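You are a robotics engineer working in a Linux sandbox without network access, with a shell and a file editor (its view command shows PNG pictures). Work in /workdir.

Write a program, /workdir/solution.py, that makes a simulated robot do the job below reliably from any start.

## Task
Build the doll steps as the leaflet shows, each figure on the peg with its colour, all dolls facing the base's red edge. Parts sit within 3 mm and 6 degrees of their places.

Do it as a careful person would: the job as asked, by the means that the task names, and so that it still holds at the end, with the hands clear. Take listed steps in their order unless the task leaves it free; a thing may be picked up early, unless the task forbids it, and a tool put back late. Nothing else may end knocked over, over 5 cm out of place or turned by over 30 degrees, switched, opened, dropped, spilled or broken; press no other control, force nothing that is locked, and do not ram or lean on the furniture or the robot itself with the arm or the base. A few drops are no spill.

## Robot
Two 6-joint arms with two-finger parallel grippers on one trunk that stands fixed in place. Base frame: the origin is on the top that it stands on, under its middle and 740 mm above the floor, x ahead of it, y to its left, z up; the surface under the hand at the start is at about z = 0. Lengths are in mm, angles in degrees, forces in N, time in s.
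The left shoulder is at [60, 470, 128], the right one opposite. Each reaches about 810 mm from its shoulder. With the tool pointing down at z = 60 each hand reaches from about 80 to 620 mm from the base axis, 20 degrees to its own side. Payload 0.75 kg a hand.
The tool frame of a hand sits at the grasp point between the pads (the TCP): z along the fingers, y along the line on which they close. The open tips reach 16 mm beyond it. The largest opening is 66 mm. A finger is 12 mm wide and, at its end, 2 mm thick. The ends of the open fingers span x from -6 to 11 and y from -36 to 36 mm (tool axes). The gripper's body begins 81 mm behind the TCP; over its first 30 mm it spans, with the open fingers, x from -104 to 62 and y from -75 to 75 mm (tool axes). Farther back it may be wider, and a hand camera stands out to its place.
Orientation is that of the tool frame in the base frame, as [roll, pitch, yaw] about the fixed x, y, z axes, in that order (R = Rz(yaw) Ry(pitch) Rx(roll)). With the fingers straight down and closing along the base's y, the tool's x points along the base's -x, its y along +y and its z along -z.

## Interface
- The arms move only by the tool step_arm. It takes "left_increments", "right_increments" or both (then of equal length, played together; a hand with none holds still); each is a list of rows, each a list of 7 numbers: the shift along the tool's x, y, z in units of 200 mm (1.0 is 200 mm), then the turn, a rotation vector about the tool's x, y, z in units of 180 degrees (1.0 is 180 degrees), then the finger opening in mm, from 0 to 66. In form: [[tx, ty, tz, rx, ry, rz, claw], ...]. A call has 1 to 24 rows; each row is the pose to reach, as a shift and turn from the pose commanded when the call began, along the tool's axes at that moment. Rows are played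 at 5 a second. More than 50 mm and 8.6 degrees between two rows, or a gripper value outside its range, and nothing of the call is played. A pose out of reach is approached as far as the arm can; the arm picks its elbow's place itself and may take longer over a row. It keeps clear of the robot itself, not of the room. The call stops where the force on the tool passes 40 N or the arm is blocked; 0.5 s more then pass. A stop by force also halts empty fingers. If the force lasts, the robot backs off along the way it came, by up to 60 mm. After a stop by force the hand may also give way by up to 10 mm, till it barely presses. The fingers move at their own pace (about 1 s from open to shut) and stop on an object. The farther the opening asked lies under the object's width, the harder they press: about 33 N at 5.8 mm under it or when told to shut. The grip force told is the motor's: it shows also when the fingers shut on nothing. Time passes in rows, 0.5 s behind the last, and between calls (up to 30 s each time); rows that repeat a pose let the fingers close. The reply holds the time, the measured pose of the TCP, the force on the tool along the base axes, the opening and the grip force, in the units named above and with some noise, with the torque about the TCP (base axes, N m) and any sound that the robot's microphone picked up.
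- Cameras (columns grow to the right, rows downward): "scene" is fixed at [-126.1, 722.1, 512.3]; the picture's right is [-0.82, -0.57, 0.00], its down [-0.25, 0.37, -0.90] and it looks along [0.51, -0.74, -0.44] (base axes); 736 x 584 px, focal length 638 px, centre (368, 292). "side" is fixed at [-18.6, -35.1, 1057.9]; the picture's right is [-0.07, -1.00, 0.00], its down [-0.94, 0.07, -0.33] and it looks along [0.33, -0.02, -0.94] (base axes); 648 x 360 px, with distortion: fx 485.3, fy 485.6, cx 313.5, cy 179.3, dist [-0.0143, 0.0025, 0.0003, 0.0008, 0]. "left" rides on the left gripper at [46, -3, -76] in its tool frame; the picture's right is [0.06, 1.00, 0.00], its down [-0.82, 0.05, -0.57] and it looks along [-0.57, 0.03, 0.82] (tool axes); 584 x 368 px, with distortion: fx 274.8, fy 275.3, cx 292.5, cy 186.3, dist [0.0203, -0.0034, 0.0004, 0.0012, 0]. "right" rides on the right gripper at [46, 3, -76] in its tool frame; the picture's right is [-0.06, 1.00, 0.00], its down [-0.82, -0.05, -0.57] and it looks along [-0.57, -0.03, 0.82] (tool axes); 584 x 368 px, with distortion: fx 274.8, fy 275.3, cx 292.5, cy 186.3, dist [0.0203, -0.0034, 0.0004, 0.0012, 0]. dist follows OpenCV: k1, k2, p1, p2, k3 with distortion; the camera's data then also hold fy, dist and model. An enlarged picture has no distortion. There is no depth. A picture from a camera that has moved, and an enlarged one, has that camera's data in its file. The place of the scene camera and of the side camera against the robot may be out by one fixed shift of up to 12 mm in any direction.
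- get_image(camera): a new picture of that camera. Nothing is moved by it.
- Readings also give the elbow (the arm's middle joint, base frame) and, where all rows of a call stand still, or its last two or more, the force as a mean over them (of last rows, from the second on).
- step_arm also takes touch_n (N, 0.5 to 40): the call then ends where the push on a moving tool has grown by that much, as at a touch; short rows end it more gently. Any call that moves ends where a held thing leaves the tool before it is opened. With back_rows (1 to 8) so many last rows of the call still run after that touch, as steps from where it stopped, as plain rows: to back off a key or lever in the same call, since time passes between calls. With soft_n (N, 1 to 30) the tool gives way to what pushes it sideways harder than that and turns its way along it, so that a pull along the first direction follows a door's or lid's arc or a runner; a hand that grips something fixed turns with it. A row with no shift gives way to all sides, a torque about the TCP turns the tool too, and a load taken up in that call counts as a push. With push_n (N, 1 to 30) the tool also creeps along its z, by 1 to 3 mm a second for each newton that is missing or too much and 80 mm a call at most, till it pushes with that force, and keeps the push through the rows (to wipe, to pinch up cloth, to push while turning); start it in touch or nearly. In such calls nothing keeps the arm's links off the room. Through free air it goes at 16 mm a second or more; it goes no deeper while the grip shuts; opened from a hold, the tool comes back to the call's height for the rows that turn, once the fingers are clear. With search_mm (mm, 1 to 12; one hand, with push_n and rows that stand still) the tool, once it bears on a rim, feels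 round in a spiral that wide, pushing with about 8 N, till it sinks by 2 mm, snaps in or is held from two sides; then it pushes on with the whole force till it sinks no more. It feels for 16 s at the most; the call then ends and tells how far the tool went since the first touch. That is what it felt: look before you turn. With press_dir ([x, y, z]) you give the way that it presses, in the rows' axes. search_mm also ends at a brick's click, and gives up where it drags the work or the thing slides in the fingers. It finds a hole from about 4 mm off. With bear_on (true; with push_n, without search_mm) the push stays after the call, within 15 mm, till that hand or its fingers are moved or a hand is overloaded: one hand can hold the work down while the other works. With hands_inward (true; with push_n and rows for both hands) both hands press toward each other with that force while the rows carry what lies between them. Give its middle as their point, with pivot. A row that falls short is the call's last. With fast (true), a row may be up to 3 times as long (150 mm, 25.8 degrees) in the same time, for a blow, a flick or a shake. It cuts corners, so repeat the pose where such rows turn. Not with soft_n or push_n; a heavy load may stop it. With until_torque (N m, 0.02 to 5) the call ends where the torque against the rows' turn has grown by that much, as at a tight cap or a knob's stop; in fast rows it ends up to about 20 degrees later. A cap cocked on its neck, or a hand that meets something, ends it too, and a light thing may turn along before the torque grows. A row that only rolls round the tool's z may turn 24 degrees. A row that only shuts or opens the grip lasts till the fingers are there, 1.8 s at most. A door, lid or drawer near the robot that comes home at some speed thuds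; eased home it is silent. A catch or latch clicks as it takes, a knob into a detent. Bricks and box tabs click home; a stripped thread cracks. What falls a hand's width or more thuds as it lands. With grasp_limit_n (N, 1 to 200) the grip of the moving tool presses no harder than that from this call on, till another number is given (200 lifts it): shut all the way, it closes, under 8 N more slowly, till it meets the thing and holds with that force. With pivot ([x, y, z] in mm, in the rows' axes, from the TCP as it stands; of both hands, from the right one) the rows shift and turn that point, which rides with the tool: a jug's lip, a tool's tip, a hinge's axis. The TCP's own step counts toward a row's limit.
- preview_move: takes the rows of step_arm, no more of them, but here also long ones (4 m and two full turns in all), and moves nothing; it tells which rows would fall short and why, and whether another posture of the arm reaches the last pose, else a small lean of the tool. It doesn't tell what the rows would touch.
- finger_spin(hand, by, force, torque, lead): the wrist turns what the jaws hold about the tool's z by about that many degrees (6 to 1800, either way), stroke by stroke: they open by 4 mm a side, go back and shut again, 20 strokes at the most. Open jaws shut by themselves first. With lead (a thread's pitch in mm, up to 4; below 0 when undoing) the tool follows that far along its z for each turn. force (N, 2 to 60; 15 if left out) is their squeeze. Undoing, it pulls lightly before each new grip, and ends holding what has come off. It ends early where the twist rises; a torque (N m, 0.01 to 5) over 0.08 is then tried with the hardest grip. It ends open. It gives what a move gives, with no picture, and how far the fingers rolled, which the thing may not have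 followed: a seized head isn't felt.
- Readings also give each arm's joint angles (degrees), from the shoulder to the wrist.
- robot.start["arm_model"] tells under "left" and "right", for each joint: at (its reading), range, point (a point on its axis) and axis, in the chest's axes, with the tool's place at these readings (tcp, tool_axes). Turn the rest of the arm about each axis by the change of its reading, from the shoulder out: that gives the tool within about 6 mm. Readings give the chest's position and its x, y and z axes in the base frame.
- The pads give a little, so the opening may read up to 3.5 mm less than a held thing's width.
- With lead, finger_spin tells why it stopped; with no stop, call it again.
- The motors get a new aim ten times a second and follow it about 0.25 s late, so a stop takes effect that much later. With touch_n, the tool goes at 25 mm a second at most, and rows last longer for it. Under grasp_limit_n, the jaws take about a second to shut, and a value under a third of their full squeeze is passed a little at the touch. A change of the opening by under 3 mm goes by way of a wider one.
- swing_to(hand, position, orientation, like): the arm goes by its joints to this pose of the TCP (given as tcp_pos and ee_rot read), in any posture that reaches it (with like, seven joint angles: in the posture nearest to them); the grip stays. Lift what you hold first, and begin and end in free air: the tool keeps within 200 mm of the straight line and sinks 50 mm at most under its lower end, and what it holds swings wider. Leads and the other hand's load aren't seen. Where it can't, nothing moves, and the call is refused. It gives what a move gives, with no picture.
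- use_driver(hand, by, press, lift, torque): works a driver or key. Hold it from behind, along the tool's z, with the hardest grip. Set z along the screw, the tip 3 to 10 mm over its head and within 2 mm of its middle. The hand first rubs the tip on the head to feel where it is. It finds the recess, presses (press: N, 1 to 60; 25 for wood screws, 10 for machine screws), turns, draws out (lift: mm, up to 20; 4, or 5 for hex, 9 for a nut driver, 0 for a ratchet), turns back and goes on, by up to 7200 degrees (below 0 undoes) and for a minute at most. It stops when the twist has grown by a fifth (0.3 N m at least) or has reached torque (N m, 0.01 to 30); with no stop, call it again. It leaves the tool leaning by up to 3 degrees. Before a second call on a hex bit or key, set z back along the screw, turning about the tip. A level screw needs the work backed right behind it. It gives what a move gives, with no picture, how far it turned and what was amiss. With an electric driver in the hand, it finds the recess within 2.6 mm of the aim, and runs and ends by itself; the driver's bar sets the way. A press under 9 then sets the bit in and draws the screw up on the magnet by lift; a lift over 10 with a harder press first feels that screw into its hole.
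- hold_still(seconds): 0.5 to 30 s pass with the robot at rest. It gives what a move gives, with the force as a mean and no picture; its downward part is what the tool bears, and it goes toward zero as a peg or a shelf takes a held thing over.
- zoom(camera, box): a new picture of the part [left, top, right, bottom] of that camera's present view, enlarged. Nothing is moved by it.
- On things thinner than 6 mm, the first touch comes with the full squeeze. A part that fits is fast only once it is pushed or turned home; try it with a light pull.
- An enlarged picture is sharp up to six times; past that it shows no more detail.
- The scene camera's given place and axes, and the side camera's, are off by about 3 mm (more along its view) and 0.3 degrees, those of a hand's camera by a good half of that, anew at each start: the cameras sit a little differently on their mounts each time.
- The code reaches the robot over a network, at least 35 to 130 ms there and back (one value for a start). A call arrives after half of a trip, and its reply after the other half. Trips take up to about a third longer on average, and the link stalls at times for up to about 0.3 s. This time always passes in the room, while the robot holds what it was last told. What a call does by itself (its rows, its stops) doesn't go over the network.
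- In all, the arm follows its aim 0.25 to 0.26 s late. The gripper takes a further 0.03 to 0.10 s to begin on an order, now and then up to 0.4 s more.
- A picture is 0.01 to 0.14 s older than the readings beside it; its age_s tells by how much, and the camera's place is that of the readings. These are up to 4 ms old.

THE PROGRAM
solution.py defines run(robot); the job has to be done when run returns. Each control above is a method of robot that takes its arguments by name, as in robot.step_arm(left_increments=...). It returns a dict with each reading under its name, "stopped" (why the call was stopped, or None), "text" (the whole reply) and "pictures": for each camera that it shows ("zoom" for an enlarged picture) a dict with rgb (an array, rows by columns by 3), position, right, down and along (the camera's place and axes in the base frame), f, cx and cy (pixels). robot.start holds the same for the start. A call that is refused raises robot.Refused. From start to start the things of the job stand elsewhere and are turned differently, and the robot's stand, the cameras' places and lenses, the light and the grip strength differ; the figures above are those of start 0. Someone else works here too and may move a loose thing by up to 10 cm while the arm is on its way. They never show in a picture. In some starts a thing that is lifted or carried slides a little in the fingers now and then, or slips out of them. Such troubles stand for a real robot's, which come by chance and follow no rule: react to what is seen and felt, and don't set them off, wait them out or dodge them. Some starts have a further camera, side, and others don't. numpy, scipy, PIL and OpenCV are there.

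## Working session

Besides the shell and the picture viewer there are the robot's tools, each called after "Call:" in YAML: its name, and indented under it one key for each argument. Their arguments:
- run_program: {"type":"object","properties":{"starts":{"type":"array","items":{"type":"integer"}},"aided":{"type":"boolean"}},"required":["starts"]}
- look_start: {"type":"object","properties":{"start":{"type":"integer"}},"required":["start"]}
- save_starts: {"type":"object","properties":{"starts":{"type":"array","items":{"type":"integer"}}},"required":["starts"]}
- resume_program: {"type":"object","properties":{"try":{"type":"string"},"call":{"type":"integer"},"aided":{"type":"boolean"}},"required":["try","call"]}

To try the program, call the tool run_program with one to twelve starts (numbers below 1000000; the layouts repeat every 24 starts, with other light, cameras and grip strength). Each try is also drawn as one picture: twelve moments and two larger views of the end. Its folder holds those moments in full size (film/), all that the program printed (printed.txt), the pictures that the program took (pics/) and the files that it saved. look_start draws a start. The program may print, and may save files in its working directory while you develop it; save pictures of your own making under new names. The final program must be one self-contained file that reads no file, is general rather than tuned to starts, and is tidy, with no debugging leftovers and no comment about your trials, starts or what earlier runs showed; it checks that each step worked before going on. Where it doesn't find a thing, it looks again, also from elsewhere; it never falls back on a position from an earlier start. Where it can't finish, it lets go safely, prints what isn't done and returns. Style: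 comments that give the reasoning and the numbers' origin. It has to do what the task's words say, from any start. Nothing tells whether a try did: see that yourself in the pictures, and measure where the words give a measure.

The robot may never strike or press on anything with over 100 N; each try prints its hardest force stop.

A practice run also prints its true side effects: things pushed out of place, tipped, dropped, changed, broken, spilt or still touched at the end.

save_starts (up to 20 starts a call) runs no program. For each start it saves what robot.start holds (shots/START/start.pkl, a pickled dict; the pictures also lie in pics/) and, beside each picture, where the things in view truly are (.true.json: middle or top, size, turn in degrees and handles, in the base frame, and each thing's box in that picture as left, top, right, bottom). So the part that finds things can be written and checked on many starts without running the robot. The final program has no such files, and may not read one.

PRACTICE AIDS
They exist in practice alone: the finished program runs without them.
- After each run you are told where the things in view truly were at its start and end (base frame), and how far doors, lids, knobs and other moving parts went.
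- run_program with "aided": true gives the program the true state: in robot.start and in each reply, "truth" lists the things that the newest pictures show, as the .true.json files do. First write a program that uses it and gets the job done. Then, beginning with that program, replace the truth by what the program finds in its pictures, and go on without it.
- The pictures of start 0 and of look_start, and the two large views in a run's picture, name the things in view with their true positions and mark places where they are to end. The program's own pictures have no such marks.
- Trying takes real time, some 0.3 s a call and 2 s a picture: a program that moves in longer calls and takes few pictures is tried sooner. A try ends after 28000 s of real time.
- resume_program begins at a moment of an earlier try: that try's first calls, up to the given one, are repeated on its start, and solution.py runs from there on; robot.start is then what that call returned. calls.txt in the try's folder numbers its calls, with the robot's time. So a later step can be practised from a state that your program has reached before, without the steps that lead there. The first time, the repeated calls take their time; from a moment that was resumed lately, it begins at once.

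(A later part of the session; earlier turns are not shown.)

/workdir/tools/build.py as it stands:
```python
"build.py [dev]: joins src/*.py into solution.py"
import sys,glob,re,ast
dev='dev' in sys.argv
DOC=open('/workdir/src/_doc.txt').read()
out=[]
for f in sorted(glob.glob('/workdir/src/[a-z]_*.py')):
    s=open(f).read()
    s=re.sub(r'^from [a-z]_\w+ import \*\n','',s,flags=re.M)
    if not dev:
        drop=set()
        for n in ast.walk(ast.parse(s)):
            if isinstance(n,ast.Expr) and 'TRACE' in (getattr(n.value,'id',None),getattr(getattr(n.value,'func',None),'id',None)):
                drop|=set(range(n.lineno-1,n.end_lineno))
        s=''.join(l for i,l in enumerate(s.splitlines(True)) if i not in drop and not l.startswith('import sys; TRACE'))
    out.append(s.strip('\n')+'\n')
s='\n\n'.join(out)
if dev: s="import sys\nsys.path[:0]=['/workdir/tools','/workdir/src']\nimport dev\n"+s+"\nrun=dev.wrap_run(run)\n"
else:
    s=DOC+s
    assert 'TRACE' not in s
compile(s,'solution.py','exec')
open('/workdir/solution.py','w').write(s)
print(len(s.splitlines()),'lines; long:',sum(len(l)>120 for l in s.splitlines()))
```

View /workdir/runs/031_start96/film.png

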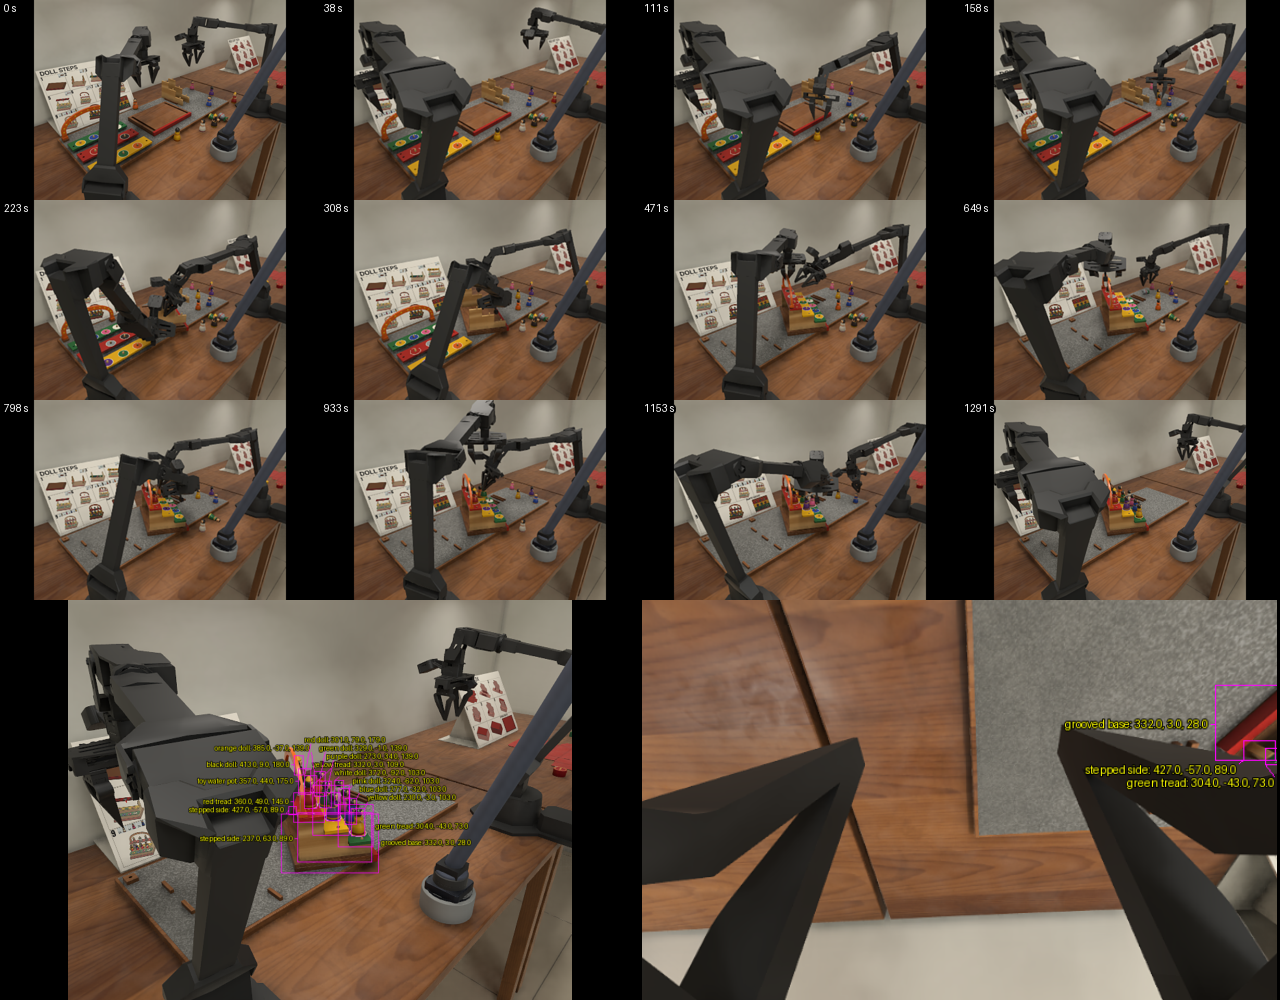

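```bash
cd /workdir; ls -la runs/031_start96 runs/031_start96/film; stat -c '%y' runs/031_start96/pics/000_scene.png runs/031_start96/calls.txt
```

```text
runs/031_start96:
total 1552
drwxr-xr-x   4 agent agent    4096 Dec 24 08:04 .
drwxr-xr-x 103 agent agent    4096 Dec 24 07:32 ..
-rw-r--r--   1 agent agent   31455 Jan  1  1970 calls.txt
drwxr-xr-x   2 agent agent    4096 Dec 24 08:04 film
-rw-r--r--   1 agent agent 1367172 Jan  1  1970 film.png
drwxr-xr-x   2 agent agent   32768 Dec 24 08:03 pics
-rw-r--r--   1 agent agent     170 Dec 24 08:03 printed.txt
-rw-r--r--   1 agent agent  135010 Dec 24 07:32 solution.py

runs/031_start96/film:
total 2796
drwxr-xr-x 2 agent agent   4096 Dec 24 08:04 .
drwxr-xr-x 4 agent agent   4096 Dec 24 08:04 ..
-rw-r--r-- 1 agent agent 259794 Jan  1  1970 00_0s.png
-rw-r--r-- 1 agent agent 232871 Jan  1  1970 01_38s.png
-rw-r--r-- 1 agent agent 225621 Jan  1  1970 02_111s.png
-rw-r--r-- 1 agent agent 229746 Jan  1  1970 03_158s.png
-rw-r--r-- 1 agent agent 224418 Jan  1  1970 04_223s.png
-rw-r--r-- 1 agent agent 237226 Jan  1  1970 05_308s.png
-rw-r--r-- 1 agent agent 238703 Jan  1  1970 06_471s.png
-rw-r--r-- 1 agent agent 233221 Jan  1  1970 07_649s.png
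-rw-r--r-- 1 agent agent 232829 Jan  1  1970 08_798s.png
-rw-r--r-- 1 agent agent 238456 Jan  1  1970 09_933s.png
-rw-r--r-- 1 agent agent 233552 Jan  1  1970 10_1153s.png
-rw-r--r-- 1 agent agent 243199 Jan  1  1970 11_1291s.png
1970-01-01 00:00:00.000000000 +0000
1970-01-01 00:00:00.000000000 +0000
```

```bash
cd /workdir; cp solution.py /tmp/clean_031.py; python3 tools/build.py dev; du -sh runs; df -h /workdir | tail -1
```

```text
2582 lines; long: 2
15G	runs
/dev/vda        252G   18G   64G  23% /
```

Call:
run_program:
  starts: [97,98,108,109,110,111,112,114,115,117,118,119]

```text
start 97: the program ran to its end; ended at 1240 s after 1290 calls; force stops 0; side effects: none; picture: runs/032_start97/film.png
truly, at the start (base frame, mm): grooved base middle [335.0, -14.0, 28.0], turned -88.0 degrees; stepped side middle [432.0, -196.0, 78.0], turned -88.0 degrees; stepped side middle [433.0, -251.0, 78.0], turned -88.0 degrees; green tread middle [392.0, 283.0, 35.0], turned -88.0 degrees; yellow doll middle [458.0, 79.0, 48.0], turned -3.0 degrees; blue doll middle [339.0, -310.0, 48.0], turned 48.0 degrees; pink doll middle [344.0, -383.0, 48.0], turned -107.0 degrees; white doll middle [210.0, -72.0, 48.0], turned -55.0 degrees; yellow tread middle [224.0, 278.0, 35.0], turned -88.0 degrees; purple doll middle [147.0, -289.0, 30.0], turned -14.0 degrees; green doll middle [251.0, -526.0, 30.0], turned -126.0 degrees; orange doll middle [146.0, -168.0, 12.0], turned 97.0 degrees; red tread middle [308.0, 280.0, 35.0], turned -88.0 degrees; red doll middle [486.0, -133.0, 53.0], turned 145.0 degrees; toy water pot middle [214.0, -467.0, 30.0], turned 15.0 degrees; black doll middle [305.0, -212.0, 53.0], turned -144.0 degrees
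truly, at the end (base frame, mm): grooved base middle [323.0, 7.0, 28.0], turned -27.0 degrees; stepped side middle [223.0, 58.0, 89.0], turned -27.0 degrees; stepped side middle [423.0, -44.0, 89.0], turned -27.0 degrees; green tread middle [298.0, -41.0, 73.0], turned -27.0 degrees; yellow doll middle [220.0, -8.0, 103.0], turned -27.0 degrees; blue doll middle [270.0, -33.0, 103.0], turned -27.0 degrees; pink doll middle [320.0, -59.0, 103.0], turned -27.0 degrees; white doll middle [370.0, -84.0, 103.0], turned -27.0 degrees; yellow tread middle [323.0, 8.0, 109.0], turned -27.0 degrees; purple doll middle [261.0, 33.0, 139.0], turned -27.0 degrees; green doll middle [320.0, 3.0, 139.0], turned -27.0 degrees; orange doll middle [379.0, -27.0, 139.0], turned -27.0 degrees; red tread middle [347.0, 55.0, 145.0], turned -27.0 degrees; red doll middle [285.0, 79.0, 180.0], turned -27.0 degrees; toy water pot middle [344.0, 49.0, 175.0], turned -151.0 degrees; black doll middle [403.0, 20.0, 180.0], turned -27.0 degrees
Trying again, as the yellow doll is not where it was.
The doll steps are built.
cpu 303 s, real 2642 s

start 98: the program ran to its end; ended at 1206 s after 1272 calls; force stops 0; side effects: none; picture: runs/032_start98/film.png
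truly, at the start (base frame, mm): grooved base middle [342.0, 64.0, 28.0], turned -91.0 degrees; stepped side middle [431.0, -122.0, 78.0], turned -91.0 degrees; stepped side middle [430.0, -177.0, 78.0], turned -91.0 degrees; green tread middle [413.0, 358.0, 35.0], turned -91.0 degrees; yellow doll middle [204.0, 62.0, 48.0], turned -64.0 degrees; blue doll middle [503.0, 34.0, 48.0], turned 147.0 degrees; pink doll middle [146.0, -49.0, 12.0], turned 75.0 degrees; white doll middle [467.0, -55.0, 48.0], turned 138.0 degrees; yellow tread middle [245.0, 361.0, 35.0], turned -91.0 degrees; purple doll middle [269.0, -132.0, 48.0], turned 72.0 degrees; green doll middle [402.0, -311.0, 48.0], turned -141.0 degrees; orange doll middle [206.0, -244.0, 48.0], turned -8.0 degrees; red tread middle [329.0, 360.0, 35.0], turned -91.0 degrees; red doll middle [162.0, -140.0, 35.0], turned 98.0 degrees; toy water pot middle [152.0, -283.0, 30.0], turned -89.0 degrees; black doll middle [507.0, -229.0, 53.0], turned 158.0 degrees
truly, at the end (base frame, mm): grooved base middle [329.0, 57.0, 28.0], turned -32.0 degrees; stepped side middle [234.0, 117.0, 89.0], turned -32.0 degrees; stepped side middle [424.0, -2.0, 89.0], turned -32.0 degrees; green tread middle [300.0, 12.0, 73.0], turned -32.0 degrees; yellow doll middle [226.0, 52.0, 103.0], turned -32.0 degrees; blue doll middle [273.0, 22.0, 103.0], turned -33.0 degrees; pink doll middle [321.0, -8.0, 103.0], turned -31.0 degrees; white doll middle [368.0, -38.0, 103.0], turned -33.0 degrees; yellow tread middle [329.0, 58.0, 109.0], turned -32.0 degrees; purple doll middle [270.0, 87.0, 139.0], turned -33.0 degrees; green doll middle [326.0, 53.0, 139.0], turned -31.0 degrees; orange doll middle [382.0, 18.0, 139.0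], turned -31.0 degrees; red tread middle [358.0, 103.0, 145.0], turned -32.0 degrees; red doll middle [299.0, 133.0, 179.0], turned -33.0 degrees; toy water pot middle [355.0, 98.0, 175.0], turned 30.0 degrees; black doll middle [411.0, 63.0, 180.0], turned -32.0 degrees
Trying again, as the right arm stopped in row 1 (right hand): the held thing left the tool; the commanded pose is now the measured one.
The doll steps are built.
cpu 286 s, real 2529 s

start 108: the program ran to its end; ended at 1197 s after 1296 calls; force stops 0; side effects: none; picture: runs/032_start108/film.png
truly, at the start (base frame, mm): grooved base middle [270.0, -20.0, 28.0], turned 90.0 degrees; stepped side middle [416.0, -201.0, 78.0], turned -89.0 degrees; stepped side middle [416.0, -256.0, 78.0], turned -89.0 degrees; green tread middle [383.0, 278.0, 35.0], turned -89.0 degrees; yellow doll middle [404.0, -111.0, 48.0], turned 149.0 degrees; blue doll middle [475.0, -138.0, 48.0], turned 132.0 degrees; pink doll middle [203.0, -444.0, 48.0], turned 121.0 degrees; white doll middle [303.0, -337.0, 48.0], turned 179.0 degrees; yellow tread middle [215.0, 276.0, 35.0], turned -89.0 degrees; purple doll middle [571.0, -346.0, 12.0], turned 87.0 degrees; green doll middle [353.0, -445.0, 48.0], turned -12.0 degrees; orange doll middle [455.0, -386.0, 48.0], turned 105.0 degrees; red tread middle [299.0, 277.0, 35.0], turned -89.0 degrees; red doll middle [547.0, -107.0, 35.0], turned -76.0 degrees; toy water pot middle [527.0, -303.0, 30.0], turned -88.0 degrees; black doll middle [435.0, -56.0, 53.0], turned 162.0 degrees
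truly, at the end (base frame, mm): grooved base middle [307.0, -10.0, 28.0], turned -30.0 degrees; stepped side middle [210.0, 47.0, 89.0], turned -30.0 degrees; stepped side middle [404.0, -66.0, 89.0], turned -30.0 degrees; green tread middle [280.0, -55.0, 73.0], turned -30.0 degrees; yellow doll middle [205.0, -18.0, 103.0], turned -31.0 degrees; blue doll middle [253.0, -46.0, 103.0], turned -32.0 degrees; pink doll middle [301.0, -75.0, 103.0], turned -30.0 degrees; white doll middle [350.0, -102.0, 103.0], turned -31.0 degrees; yellow tread middle [307.0, -9.0, 109.0], turned -30.0 degrees; purple doll middle [247.0, 19.0, 139.0], turned -31.0 degrees; green doll middle [305.0, -14.0, 139.0], turned -31.0 degrees; orange doll middle [361.0, -47.0, 139.0], turned -30.0 degrees; red tread middle [334.0, 37.0, 145.0], turned -30.0 degrees; red doll middle [275.0, 65.0, 180.0], turned -31.0 degrees; toy water pot middle [332.0, 32.0, 175.0], turned -42.0 degrees; black doll middle [389.0, -2.0, 180.0], turned -31.0 degrees
The doll steps are built.
cpu 294 s, real 2560 s

start 109: the program ran to its end; ended at 1242 s after 1361 calls; force stops 0; side effects: none; picture: runs/032_start109/film.png
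truly, at the start (base frame, mm): grooved base middle [347.0, -62.0, 28.0], turned 89.0 degrees; stepped side middle [421.0, -237.0, 78.0], turned -90.0 degrees; stepped side middle [421.0, -292.0, 78.0], turned -90.0 degrees; green tread middle [395.0, 243.0, 35.0], turned -90.0 degrees; yellow doll middle [546.0, -273.0, 30.0], turned -64.0 degrees; blue doll middle [329.0, -552.0, 12.0], turned 163.0 degrees; pink doll middle [478.0, -413.0, 48.0], turned -160.0 degrees; white doll middle [163.0, -281.0, 30.0], turned 13.0 degrees; yellow tread middle [227.0, 243.0, 35.0], turned -90.0 degrees; purple doll middle [278.0, -518.0, 30.0], turned 86.0 degrees; green doll middle [219.0, -387.0, 48.0], turned 130.0 degrees; orange doll middle [366.0, -389.0, 48.0], turned -158.0 degrees; red tread middle [311.0, 243.0, 35.0], turned -90.0 degrees; red doll middle [191.0, -138.0, 53.0], turned 24.0 degrees; toy water pot middle [156.0, -78.0, 30.0], turned -147.0 degrees; black doll middle [148.0, -350.0, 35.0], turned 32.0 degrees
truly, at the end (base frame, mm): grooved base middle [316.0, -39.0, 28.0], turned -29.0 degrees; stepped side middle [218.0, 15.0, 89.0], turned -29.0 degrees; stepped side middle [414.0, -92.0, 89.0], turned -29.0 degrees; green tread middle [291.0, -86.0, 73.0], turned -29.0 degrees; yellow doll middle [214.0, -50.0, 103.0], turned -30.0 degrees; blue doll middle [264.0, -77.0, 103.0], turned -30.0 degrees; pink doll middle [313.0, -104.0, 103.0], turned -28.0 degrees; white doll middle [362.0, -131.0, 103.0], turned -28.0 degrees; yellow tread middle [317.0, -39.0, 109.0], turned -29.0 degrees; purple doll middle [256.0, -11.0, 139.0], turned -29.0 degrees; green doll middle [314.0, -43.0, 139.0], turned -28.0 degrees; orange doll middle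 [372.0, -75.0, 139.0], turned -29.0 degrees; red tread middle [342.0, 8.0, 145.0], turned -29.0 degrees; red doll middle [281.0, 34.0, 179.0], turned -29.0 degrees; toy water pot middle [339.0, 3.0, 175.0], turned -136.0 degrees; black doll middle [397.0, -28.0, 180.0], turned -29.0 degrees
The doll steps are built.
cpu 273 s, real 2570 s

start 110: the program ran to its end; ended at 1126 s after 1181 calls; force stops 0; side effects: none; picture: runs/032_start110/film.png
truly, at the start (base frame, mm): grooved base middle [329.0, -2.0, 28.0], turned -90.0 degrees; stepped side middle [421.0, -187.0, 78.0], turned -90.0 degrees; stepped side middle [421.0, -242.0, 78.0], turned -90.0 degrees; green tread middle [395.0, 293.0, 35.0], turned -90.0 degrees; yellow doll middle [233.0, -438.0, 25.0], turned -172.0 degrees; blue doll middle [330.0, -453.0, 30.0], turned -103.0 degrees; pink doll middle [530.0, -286.0, 30.0], turned 74.0 degrees; white doll middle [145.0, -142.0, 30.0], turned -10.0 degrees; yellow tread middle [227.0, 293.0, 35.0], turned -90.0 degrees; purple doll middle [153.0, -10.0, 30.0], turned -69.0 degrees; green doll middle [431.0, -418.0, 48.0], turned -86.0 degrees; orange doll middle [135.0, -317.0, 30.0], turned -146.0 degrees; red tread middle [311.0, 293.0, 35.0], turned -90.0 degrees; red doll middle [553.0, -68.0, 35.0], turned -140.0 degrees; toy water pot middle [164.0, -88.0, 30.0], turned 29.0 degrees; black doll middle [249.0, -269.0, 53.0], turned 125.0 degrees
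truly, at the end (base frame, mm): grooved base middle [320.0, 3.0, 28.0], turned -32.0 degrees; stepped side middle [225.0, 62.0, 89.0], turned -32.0 degrees; stepped side middle [416.0, -55.0, 89.0], turned -32.0 degrees; green tread middle [293.0, -42.0, 73.0], turned -31.0 degrees; yellow doll middle [219.0, -3.0, 103.0], turned -32.0 degrees; blue doll middle [266.0, -32.0, 103.0], turned -32.0 degrees; pink doll middle [314.0, -62.0, 103.0], turned -33.0 degrees; white doll middle [362.0, -91.0, 103.0], turned -32.0 degrees; yellow tread middle [320.0, 4.0, 109.0], turned -32.0 degrees; purple doll middle [261.0, 34.0, 139.0], turned -32.0 degrees; green doll middle [317.0, 0.0, 139.0], turned -33.0 degrees; orange doll middle [374.0, -35.0, 139.0], turned -32.0 degrees; red tread middle [348.0, 49.0, 145.0], turned -32.0 degrees; red doll middle [289.0, 79.0, 179.0], turned -32.0 degrees; toy water pot middle [345.0, 44.0, 175.0], turned -84.0 degrees; black doll middle [401.0, 10.0, 180.0], turned -31.0 degrees
Trying again, as the green doll is not where it was.
The doll steps are built.
cpu 282 s, real 2458 s

start 111: the program ran to its end; ended at 1134 s after 1265 calls; force stops 0; side effects: none; picture: runs/032_start111/film.png
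truly, at the start (base frame, mm): grooved base middle [329.0, -2.0, 28.0], turned -90.0 degrees; stepped side middle [421.0, -187.0, 78.0], turned -90.0 degrees; stepped side middle [421.0, -242.0, 78.0], turned -90.0 degrees; green tread middle [395.0, 293.0, 35.0], turned -90.0 degrees; yellow doll middle [405.0, -485.0, 12.0], turned -163.0 degrees; blue doll middle [531.0, -110.0, 30.0], turned 83.0 degrees; pink doll middle [272.0, -308.0, 48.0], turned 21.0 degrees; white doll middle [476.0, -115.0, 48.0], turned -18.0 degrees; yellow tread middle [227.0, 293.0, 35.0], turned -90.0 degrees; purple doll middle [371.0, -381.0, 48.0], turned -36.0 degrees; green doll middle [462.0, -305.0, 48.0], turned -60.0 degrees; orange doll middle [471.0, -43.0, 48.0], turned 119.0 degrees; red tread middle [311.0, 293.0, 35.0], turned -90.0 degrees; red doll middle [196.0, -81.0, 53.0], turned -121.0 degrees; toy water pot middle [150.0, -140.0, 30.0], turned -122.0 degrees; black doll middle [495.0, -385.0, 53.0], turned 51.0 degrees
truly, at the end (base frame, mm): grooved base middle [312.0, 0.0, 28.0], turned -32.0 degrees; stepped side middle [218.0, 60.0, 89.0], turned -32.0 degrees; stepped side middle [407.0, -59.0, 89.0], turned -32.0 degrees; green tread middle [284.0, -45.0, 73.0], turned -32.0 degrees; yellow doll middle [210.0, -5.0, 103.0], turned -33.0 degrees; blue doll middle [257.0, -35.0, 103.0], turned -33.0 degrees; pink doll middle [304.0, -64.0, 103.0], turned -32.0 degrees; white doll middle [352.0, -94.0, 103.0], turned -33.0 degrees; yellow tread middle [312.0, 0.0, 109.0], turned -32.0 degrees; purple doll middle [253.0, 30.0, 139.0], turned -32.0 degrees; green doll middle [309.0, -5.0, 139.0], turned -34.0 degrees; orange doll middle [365.0,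 -40.0, 139.0], turned -32.0 degrees; red tread middle [341.0, 47.0, 145.0], turned -32.0 degrees; red doll middle [282.0, 77.0, 180.0], turned -33.0 degrees; toy water pot middle [338.0, 42.0, 175.0], turned 16.0 degrees; black doll middle [394.0, 6.0, 180.0], turned -32.0 degrees
Trying again, as the orange doll is not where it was.
The doll steps are built.
cpu 284 s, real 2488 s

start 112: the program ran to its end; ended at 1320 s after 1313 calls; force stops 0; side effects: none; picture: runs/032_start112/film.png
truly, at the start (base frame, mm): grooved base middle [342.0, -19.0, 28.0], turned -92.0 degrees; stepped side middle [429.0, -206.0, 78.0], turned -92.0 degrees; stepped side middle [428.0, -261.0, 78.0], turned -92.0 degrees; green tread middle [416.0, 274.0, 35.0], turned -92.0 degrees; yellow doll middle [162.0, -168.0, 30.0], turned -4.0 degrees; blue doll middle [366.0, -301.0, 48.0], turned -136.0 degrees; pink doll middle [560.0, -331.0, 12.0], turned -58.0 degrees; white doll middle [482.0, -77.0, 48.0], turned 156.0 degrees; yellow tread middle [248.0, 279.0, 35.0], turned -92.0 degrees; purple doll middle [228.0, -177.0, 48.0], turned 105.0 degrees; green doll middle [131.0, -330.0, 30.0], turned -38.0 degrees; orange doll middle [166.0, 64.0, 30.0], turned 174.0 degrees; red tread middle [332.0, 277.0, 35.0], turned -92.0 degrees; red doll middle [226.0, -257.0, 53.0], turned -160.0 degrees; toy water pot middle [168.0, -355.0, 13.0], turned 147.0 degrees; black doll middle [306.0, -430.0, 53.0], turned -8.0 degrees
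truly, at the end (base frame, mm): grooved base middle [334.0, -9.0, 28.0], turned -30.0 degrees; stepped side middle [238.0, 48.0, 89.0], turned -30.0 degrees; stepped side middle [431.0, -65.0, 89.0], turned -31.0 degrees; green tread middle [307.0, -54.0, 73.0], turned -30.0 degrees; yellow doll middle [232.0, -17.0, 103.0], turned -30.0 degrees; blue doll middle [280.0, -45.0, 103.0], turned -31.0 degrees; pink doll middle [329.0, -73.0, 103.0], turned -31.0 degrees; white doll middle [377.0, -102.0, 103.0], turned -31.0 degrees; yellow tread middle [335.0, -8.0, 109.0], turned -30.0 degrees; purple doll middle [276.0, 20.0, 139.0], turned -31.0 degrees; green doll middle [332.0, -13.0, 139.0], turned -33.0 degrees; orange doll middle [389.0, -47.0, 139.0], turned -31.0 degrees; red tread middle [362.0, 38.0, 145.0], turned -31.0 degrees; red doll middle [302.0, 67.0, 179.0], turned -31.0 degrees; toy water pot middle [359.0, 33.0, 175.0], turned -174.0 degrees; black doll middle [416.0, -1.0, 180.0], turned -31.0 degrees
Trying again, as the green doll is not where it was.
The doll steps are built.
cpu 311 s, real 2667 s

start 114: the program ran to its end; ended at 1151 s after 1216 calls; force stops 0; side effects: none; picture: runs/032_start114/film.png
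truly, at the start (base frame, mm): grooved base middle [320.0, -12.0, 28.0], turned 180.0 degrees; stepped side middle [438.0, -207.0, 78.0], turned -90.0 degrees; stepped side middle [438.0, -262.0, 78.0], turned -90.0 degrees; green tread middle [414.0, 273.0, 35.0], turned -90.0 degrees; yellow doll middle [216.0, -468.0, 12.0], turned -100.0 degrees; blue doll middle [298.0, -180.0, 48.0], turned 1.0 degrees; pink doll middle [230.0, -266.0, 48.0], turned 13.0 degrees; white doll middle [254.0, -326.0, 48.0], turned -125.0 degrees; yellow tread middle [246.0, 274.0, 35.0], turned -90.0 degrees; purple doll middle [249.0, -206.0, 48.0], turned 20.0 degrees; green doll middle [151.0, -167.0, 30.0], turned 165.0 degrees; orange doll middle [283.0, -520.0, 30.0], turned -130.0 degrees; red tread middle [330.0, 273.0, 35.0], turned -90.0 degrees; red doll middle [314.0, -255.0, 53.0], turned 140.0 degrees; toy water pot middle [363.0, -158.0, 48.0], turned 21.0 degrees; black doll middle [323.0, -312.0, 53.0], turned 4.0 degrees
truly, at the end (base frame, mm): grooved base middle [331.0, -8.0, 28.0], turned -31.0 degrees; stepped side middle [235.0, 50.0, 89.0], turned -31.0 degrees; stepped side middle [428.0, -65.0, 89.0], turned -31.0 degrees; green tread middle [304.0, -53.0, 73.0], turned -31.0 degrees; yellow doll middle [229.0, -15.0, 103.0], turned -31.0 degrees; blue doll middle [277.0, -44.0, 103.0], turned -31.0 degrees; pink doll middle [325.0, -73.0, 103.0], turned -30.0 degrees; white doll middle [373.0, -102.0, 103.0], turned -31.0 degrees; yellow tread middle [332.0, -8.0, 109.0], turned -31.0 degrees; purple doll middle [272.0, 21.0, 139.0], turned -32.0 degrees; green doll middle [329.0, -13.0, 139.0], turned -29.0 degrees; orange doll middle [386.0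, -46.0, 139.0], turned -30.0 degrees; red tread middle [359.0, 40.0, 145.0], turned -31.0 degrees; red doll middle [299.0, 68.0, 180.0], turned -29.0 degrees; toy water pot middle [356.0, 35.0, 175.0], turned -105.0 degrees; black doll middle [412.0, 1.0, 180.0], turned -31.0 degrees
Trying again, as the green doll is not where it was.
The doll steps are built.
cpu 292 s, real 2514 s

start 115: the program ran to its end; ended at 1046 s after 1104 calls; force stops 0; side effects: none; picture: runs/032_start115/film.png
truly, at the start (base frame, mm): grooved base middle [257.0, 20.0, 28.0], turned -16.0 degrees; stepped side middle [421.0, -187.0, 78.0], turned -90.0 degrees; stepped side middle [421.0, -242.0, 78.0], turned -90.0 degrees; green tread middle [395.0, 293.0, 35.0], turned -90.0 degrees; yellow doll middle [298.0, -383.0, 48.0], turned 32.0 degrees; blue doll middle [473.0, -325.0, 48.0], turned -40.0 degrees; pink doll middle [538.0, -255.0, 30.0], turned 23.0 degrees; white doll middle [217.0, -200.0, 48.0], turned -148.0 degrees; yellow tread middle [227.0, 293.0, 35.0], turned -90.0 degrees; purple doll middle [145.0, -325.0, 30.0], turned 85.0 degrees; green doll middle [301.0, -187.0, 48.0], turned 73.0 degrees; orange doll middle [383.0, -388.0, 48.0], turned -127.0 degrees; red tread middle [311.0, 293.0, 35.0], turned -90.0 degrees; red doll middle [156.0, -252.0, 35.0], turned 59.0 degrees; toy water pot middle [410.0, -142.0, 48.0], turned -178.0 degrees; black doll middle [161.0, -150.0, 35.0], turned -131.0 degrees
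truly, at the end (base frame, mm): grooved base middle [317.0, 3.0, 28.0], turned -29.0 degrees; stepped side middle [220.0, 58.0, 89.0], turned -29.0 degrees; stepped side middle [416.0, -51.0, 89.0], turned -29.0 degrees; green tread middle [291.0, -44.0, 73.0], turned -29.0 degrees; yellow doll middle [215.0, -8.0, 103.0], turned -29.0 degrees; blue doll middle [264.0, -35.0, 103.0], turned -30.0 degrees; pink doll middle [313.0, -62.0, 103.0], turned -30.0 degrees; white doll middle [362.0, -89.0, 103.0], turned -28.0 degrees; yellow tread middle [318.0, 3.0, 109.0], turned -29.0 degrees; purple doll middle [257.0, 30.0, 139.0], turned -29.0 degrees; green doll middle [315.0, -1.0, 139.0], turned -29.0 degrees; orange doll middle [373.0, -33.0, 139.0], turned -29.0 degrees; red tread middle [344.0, 50.0, 145.0], turned -29.0 degrees; red doll middle [284.0, 77.0, 180.0], turned -29.0 degrees; toy water pot middle [341.0, 45.0, 175.0], turned -7.0 degrees; black doll middle [399.0, 13.0, 180.0], turned -28.0 degrees
The doll steps are built.
cpu 254 s, real 2289 s

start 117: the program ran to its end; ended at 1247 s after 1238 calls; force stops 0; side effects: none; picture: runs/032_start117/film.png
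truly, at the start (base frame, mm): grooved base middle [257.0, -27.0, 28.0], turned -177.0 degrees; stepped side middle [418.0, -178.0, 78.0], turned -91.0 degrees; stepped side middle [417.0, -233.0, 78.0], turned -91.0 degrees; green tread middle [403.0, 302.0, 35.0], turned -91.0 degrees; yellow doll middle [300.0, -210.0, 48.0], turned 89.0 degrees; blue doll middle [505.0, -20.0, 48.0], turned 9.0 degrees; pink doll middle [368.0, -416.0, 48.0], turned -54.0 degrees; white doll middle [168.0, -336.0, 21.0], turned 135.0 degrees; yellow tread middle [235.0, 306.0, 35.0], turned -91.0 degrees; purple doll middle [425.0, -401.0, 48.0], turned -175.0 degrees; green doll middle [200.0, -439.0, 30.0], turned -102.0 degrees; orange doll middle [127.0, -295.0, 12.0], turned 56.0 degrees; red tread middle [319.0, 304.0, 35.0], turned -91.0 degrees; red doll middle [561.0, -152.0, 35.0], turned -153.0 degrees; toy water pot middle [337.0, -326.0, 48.0], turned 1.0 degrees; black doll middle [432.0, -278.0, 53.0], turned 40.0 degrees
truly, at the end (base frame, mm): grooved base middle [316.0, 6.0, 28.0], turned -30.0 degrees; stepped side middle [219.0, 63.0, 89.0], turned -30.0 degrees; stepped side middle [413.0, -50.0, 89.0], turned -30.0 degrees; green tread middle [289.0, -39.0, 73.0], turned -30.0 degrees; yellow doll middle [213.0, -2.0, 103.0], turned -30.0 degrees; blue doll middle [262.0, -30.0, 103.0], turned -31.0 degrees; pink doll middle [310.0, -58.0, 103.0], turned -31.0 degrees; white doll middle [359.0, -87.0, 103.0], turned -31.0 degrees; yellow tread middle [316.0, 7.0, 109.0], turned -30.0 degrees; purple doll middle [256.0, 35.0, 139.0], turned -30.0 degrees; green doll middle [313.0, 2.0, 139.0], turned -30.0 degrees; orange doll middle [370.0, -31.0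, 139.0], turned -29.0 degrees; red tread middle [343.0, 53.0, 145.0], turned -30.0 degrees; red doll middle [283.0, 81.0, 180.0], turned -30.0 degrees; toy water pot middle [340.0, 47.0, 175.0], turned -172.0 degrees; black doll middle [396.0, 15.0, 180.0], turned -29.0 degrees
Trying again, as the green doll is not where it was.
The doll steps are built.
cpu 300 s, real 2640 s

start 118: the program ran to its end; ended at 1177 s after 1242 calls; force stops 0; side effects: none; picture: runs/032_start118/film.png
truly, at the start (base frame, mm): grooved base middle [334.0, 13.0, 28.0], turned -90.0 degrees; stepped side middle [424.0, -173.0, 78.0], turned -90.0 degrees; stepped side middle [424.0, -228.0, 78.0], turned -90.0 degrees; green tread middle [402.0, 308.0, 35.0], turned -90.0 degrees; yellow doll middle [465.0, -130.0, 48.0], turned 48.0 degrees; blue doll middle [483.0, -291.0, 48.0], turned -122.0 degrees; pink doll middle [341.0, -438.0, 30.0], turned -115.0 degrees; white doll middle [311.0, -292.0, 48.0], turned -156.0 degrees; yellow tread middle [234.0, 309.0, 35.0], turned -90.0 degrees; purple doll middle [174.0, -41.0, 30.0], turned 169.0 degrees; green doll middle [143.0, -370.0, 30.0], turned 138.0 degrees; orange doll middle [495.0, -372.0, 48.0], turned 19.0 degrees; red tread middle [318.0, 308.0, 35.0], turned -90.0 degrees; red doll middle [265.0, -368.0, 53.0], turned -159.0 degrees; toy water pot middle [119.0, -244.0, 13.0], turned -82.0 degrees; black doll middle [155.0, -179.0, 35.0], turned 107.0 degrees
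truly, at the end (base frame, mm): grooved base middle [321.0, 5.0, 28.0], turned -30.0 degrees; stepped side middle [225.0, 62.0, 89.0], turned -30.0 degrees; stepped side middle [418.0, -51.0, 89.0], turned -30.0 degrees; green tread middle [294.0, -40.0, 73.0], turned -30.0 degrees; yellow doll middle [219.0, -3.0, 103.0], turned -31.0 degrees; blue doll middle [267.0, -31.0, 103.0], turned -30.0 degrees; pink doll middle [316.0, -59.0, 103.0], turned -30.0 degrees; white doll middle [364.0, -88.0, 103.0], turned -31.0 degrees; yellow tread middle [322.0, 6.0, 109.0], turned -30.0 degrees; purple doll middle [262.0, 35.0, 139.0], turned -31.0 degrees; green doll middle [319.0, 2.0, 139.0], turned -30.0 degrees; orange doll middle [376.0, -32.0, 139.0], turned -31.0 degrees; red tread middle [349.0, 52.0, 145.0], turned -30.0 degrees; red doll middle [289.0, 80.0, 180.0], turned -31.0 degrees; toy water pot middle [346.0, 47.0, 175.0], turned -171.0 degrees; black doll middle [403.0, 14.0, 180.0], turned -30.0 degrees
The doll steps are built.
cpu 290 s, real 2578 s

start 119: the program ran to its end; ended at 1286 s after 1350 calls; force stops 0; side effects: none; picture: runs/032_start119/film.png
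truly, at the start (base frame, mm): grooved base middle [255.0, 33.0, 28.0], turned -164.0 degrees; stepped side middle [426.0, -180.0, 78.0], turned -89.0 degrees; stepped side middle [427.0, -235.0, 78.0], turned -89.0 degrees; green tread middle [392.0, 299.0, 35.0], turned -89.0 degrees; yellow doll middle [180.0, -360.0, 30.0], turned 104.0 degrees; blue doll middle [222.0, -308.0, 48.0], turned 62.0 degrees; pink doll middle [131.0, -134.0, 30.0], turned -151.0 degrees; white doll middle [575.0, -271.0, 12.0], turned -103.0 degrees; yellow tread middle [224.0, 296.0, 35.0], turned -89.0 degrees; purple doll middle [530.0, -90.0, 30.0], turned 114.0 degrees; green doll middle [225.0, -466.0, 30.0], turned 17.0 degrees; orange doll middle [283.0, -147.0, 48.0], turned 78.0 degrees; red tread middle [308.0, 298.0, 35.0], turned -89.0 degrees; red doll middle [462.0, -36.0, 53.0], turned 8.0 degrees; toy water pot middle [443.0, -371.0, 48.0], turned -159.0 degrees; black doll middle [389.0, -282.0, 53.0], turned 53.0 degrees
truly, at the end (base frame, mm): grooved base middle [320.0, 2.0, 28.0], turned -31.0 degrees; stepped side middle [224.0, 61.0, 89.0], turned -31.0 degrees; stepped side middle [416.0, -56.0, 89.0], turned -31.0 degrees; green tread middle [293.0, -44.0, 73.0], turned -31.0 degrees; yellow doll middle [218.0, -5.0, 103.0], turned -32.0 degrees; blue doll middle [266.0, -35.0, 103.0], turned -32.0 degrees; pink doll middle [314.0, -63.0, 103.0], turned -32.0 degrees; white doll middle [361.0, -92.0, 103.0], turned -31.0 degrees; yellow tread middle [320.0, 2.0, 109.0], turned -31.0 degrees; purple doll middle [260.0, 31.0, 139.0], turned -32.0 degrees; green doll middle [317.0, -3.0, 139.0], turned -32.0 degrees; orange doll middle [374.0, -37.0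, 139.0], turned -32.0 degrees; red tread middle [348.0, 48.0, 145.0], turned -31.0 degrees; red doll middle [289.0, 77.0, 179.0], turned -32.0 degrees; toy water pot middle [345.0, 43.0, 175.0], turned -110.0 degrees; black doll middle [402.0, 9.0, 180.0], turned -31.0 degrees
The doll steps are built.
cpu 291 s, real 2666 s
```

```bash
cd /workdir/tools; cat dry3.py; cat exp_drop2.py; cat p2.sh; cd ..; grep -c "left the tool" runs/0{18,19,2?,3?}_*/printed.txt | grep -v ":0"
```

```text
"fallen large parts on the kinematic stand-in: dry3.py kind seed0 seed1"
from dry2 import *
kind=sys.argv[1]
for seed in range(int(sys.argv[2]),int(sys.argv[3])):
    LOG.clear();rb=Rb(5);j=Dry(rb);j.n=5;rng=np.random.default_rng(seed)
    for a in j.arms: a.sync()
    j.overview=lambda *a:[];j.take_stock();j.base.put(j.site(),j.tray);j.base.seated=True
    for f in j.figures.values():
        if j.in_the_way(f.middle[None])[0]: j.things.remove(f)
    part={'side':j.sides[seed%2],'tread':j.treads[seed%3],'flip':j.treads[seed%3],'arch':j.arch}[kind]
    for p in j.places:
        if p is part: break
        p.put(j.seat(p),j.places[p][0]);p.seated=True
    j.things.remove(part);G=j.ground();a,b=part.middle[:2],apply(j.seat(part),part.shape.centre)[:2]
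    for _ in range(3000):
        Rm=rot_z(rng.uniform(0,6.3))@{'side':rot_y(rng.choice([-1,1])*np.pi/2),'tread':np.eye(3),'flip':rot_x(np.pi),'arch':rot_x(np.pi/2)}[kind]
        xy=a+rng.uniform()*(b-a)+rng.normal(0,35,2);T=pose(Rm,G.rest(part.shape,Rm[None],xy[None])[0]);P=apply(T,part.shape.balls[:,:3])
        if j.room_for(np.c_[P,0*P[:,0]]).min()>-.6 and np.mean(P[:,2]-G.under(P[:,:2])<20)>.6: break
    part.put(T,j.tray);j.things.append(part);t=time.time();m=part.middle
    j.park(j.left);j.park(j.right);ok=j.persist(part,j.assemble);o=[]
    for a in LOG:
        if a[0]=='take': o.append('take'+a[2][0]+str(a[3][:3].round()))
        if a[0]=='meeting': o.append('M'+a[2][0]+str(a[3][:3].round())+('none' if a[4] is None else ''))
        if a[0] in('TROUBLE','noway'): o.append('!'+str(a[-1]))
    print(seed,part.name,m.round(),'%.0f'%(yaw_of(T)/DEG),ok,'%.0fs'%(time.time()-t),' '.join(o),flush=True)

# ---- experiment: let each large part fall once on its way, to practise the recovery
dev.LIMIT[1]=40
def _experiment():
    insert,build,options=Job.insert,Job.build,Job.options
    def ins(s,arm,seat):
        part=arm.held
        if not hasattr(s,'xr'):
            s.xr=np.random.default_rng(int(abs(s.robot.start['left_tcp_pos'][0])*10+abs(s.robot.start['right_tcp_pos'][1])*1000));s.dropped=set();s.peg=s.xr.uniform()<0.5
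        if part in s.dropped or s.xr.uniform()>DROP[part.kind]: s.dropped.add(part);return insert(s,arm,seat)
        s.dropped.add(part);follow=arm.follow
        def f(path,grip=None):
            del arm.follow
            k=int(len(path)*s.xr.uniform(0.15,0.85))+1
            follow(path[:k]);print('DROP',part.name,k,len(path),part.middle.round());TRACE('DROP',part.name,part.middle)
            arm.grip=arm.held_width+14
            try: follow(path[k:k+3])
            except Trouble: pass
            arm.play([arm.aim],0);arm.play([arm.aim])
            raise Trouble('it was dropped for practice')
        arm.follow=f
        return insert(s,arm,seat)
    def opt(s,part,ignore=()):
        o=options(s,part,ignore)
        if part.kind=='tread' and part in getattr(s,'dropped',()) and s.peg and part.upright:
            s.n_peg=getattr(s,'n_peg',{});s.n_peg[part]=s.n_peg.get(part,0)+1
            if s.n_peg[part]==1: return [x for x in o if x[1].width==7] or o
        return o
    def bld(s):
        for arm in s.arms: arm.sync()
        s.take_stock();s.clear_figures()
        if not s.persist(s.base,s.set_base): return
        for part in s.racked:
            ok=s.persist(part,s.assemble);print('RESULT',part.name,ok)
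            if not ok: break
        s.places={p:s.places[p] for p in s.racked}
    Job.insert=ins
DROP={'side':0,'tread':0,'arch':0,'doll':0.45,'pot':0.6}
_experiment()
#!/bin/bash
# run a script on the recorded starts, two at a time
cd /workdir/tools; export OMP_NUM_THREADS=1; (python3 $1 24 26 29 31 > /tmp/a.txt 2>&1 &  python3 $1 32 37 38 45 > /tmp/b.txt 2>&1; wait); cat /tmp/a.txt /tmp/b.txt
runs/018_start13/printed.txt:1
runs/018_start17/printed.txt:1
runs/019_start58/printed.txt:1
runs/021_start50/printed.txt:1
runs/021_start62/printed.txt:1
runs/023_start50/printed.txt:1
runs/032_start98/printed.txt:1
```

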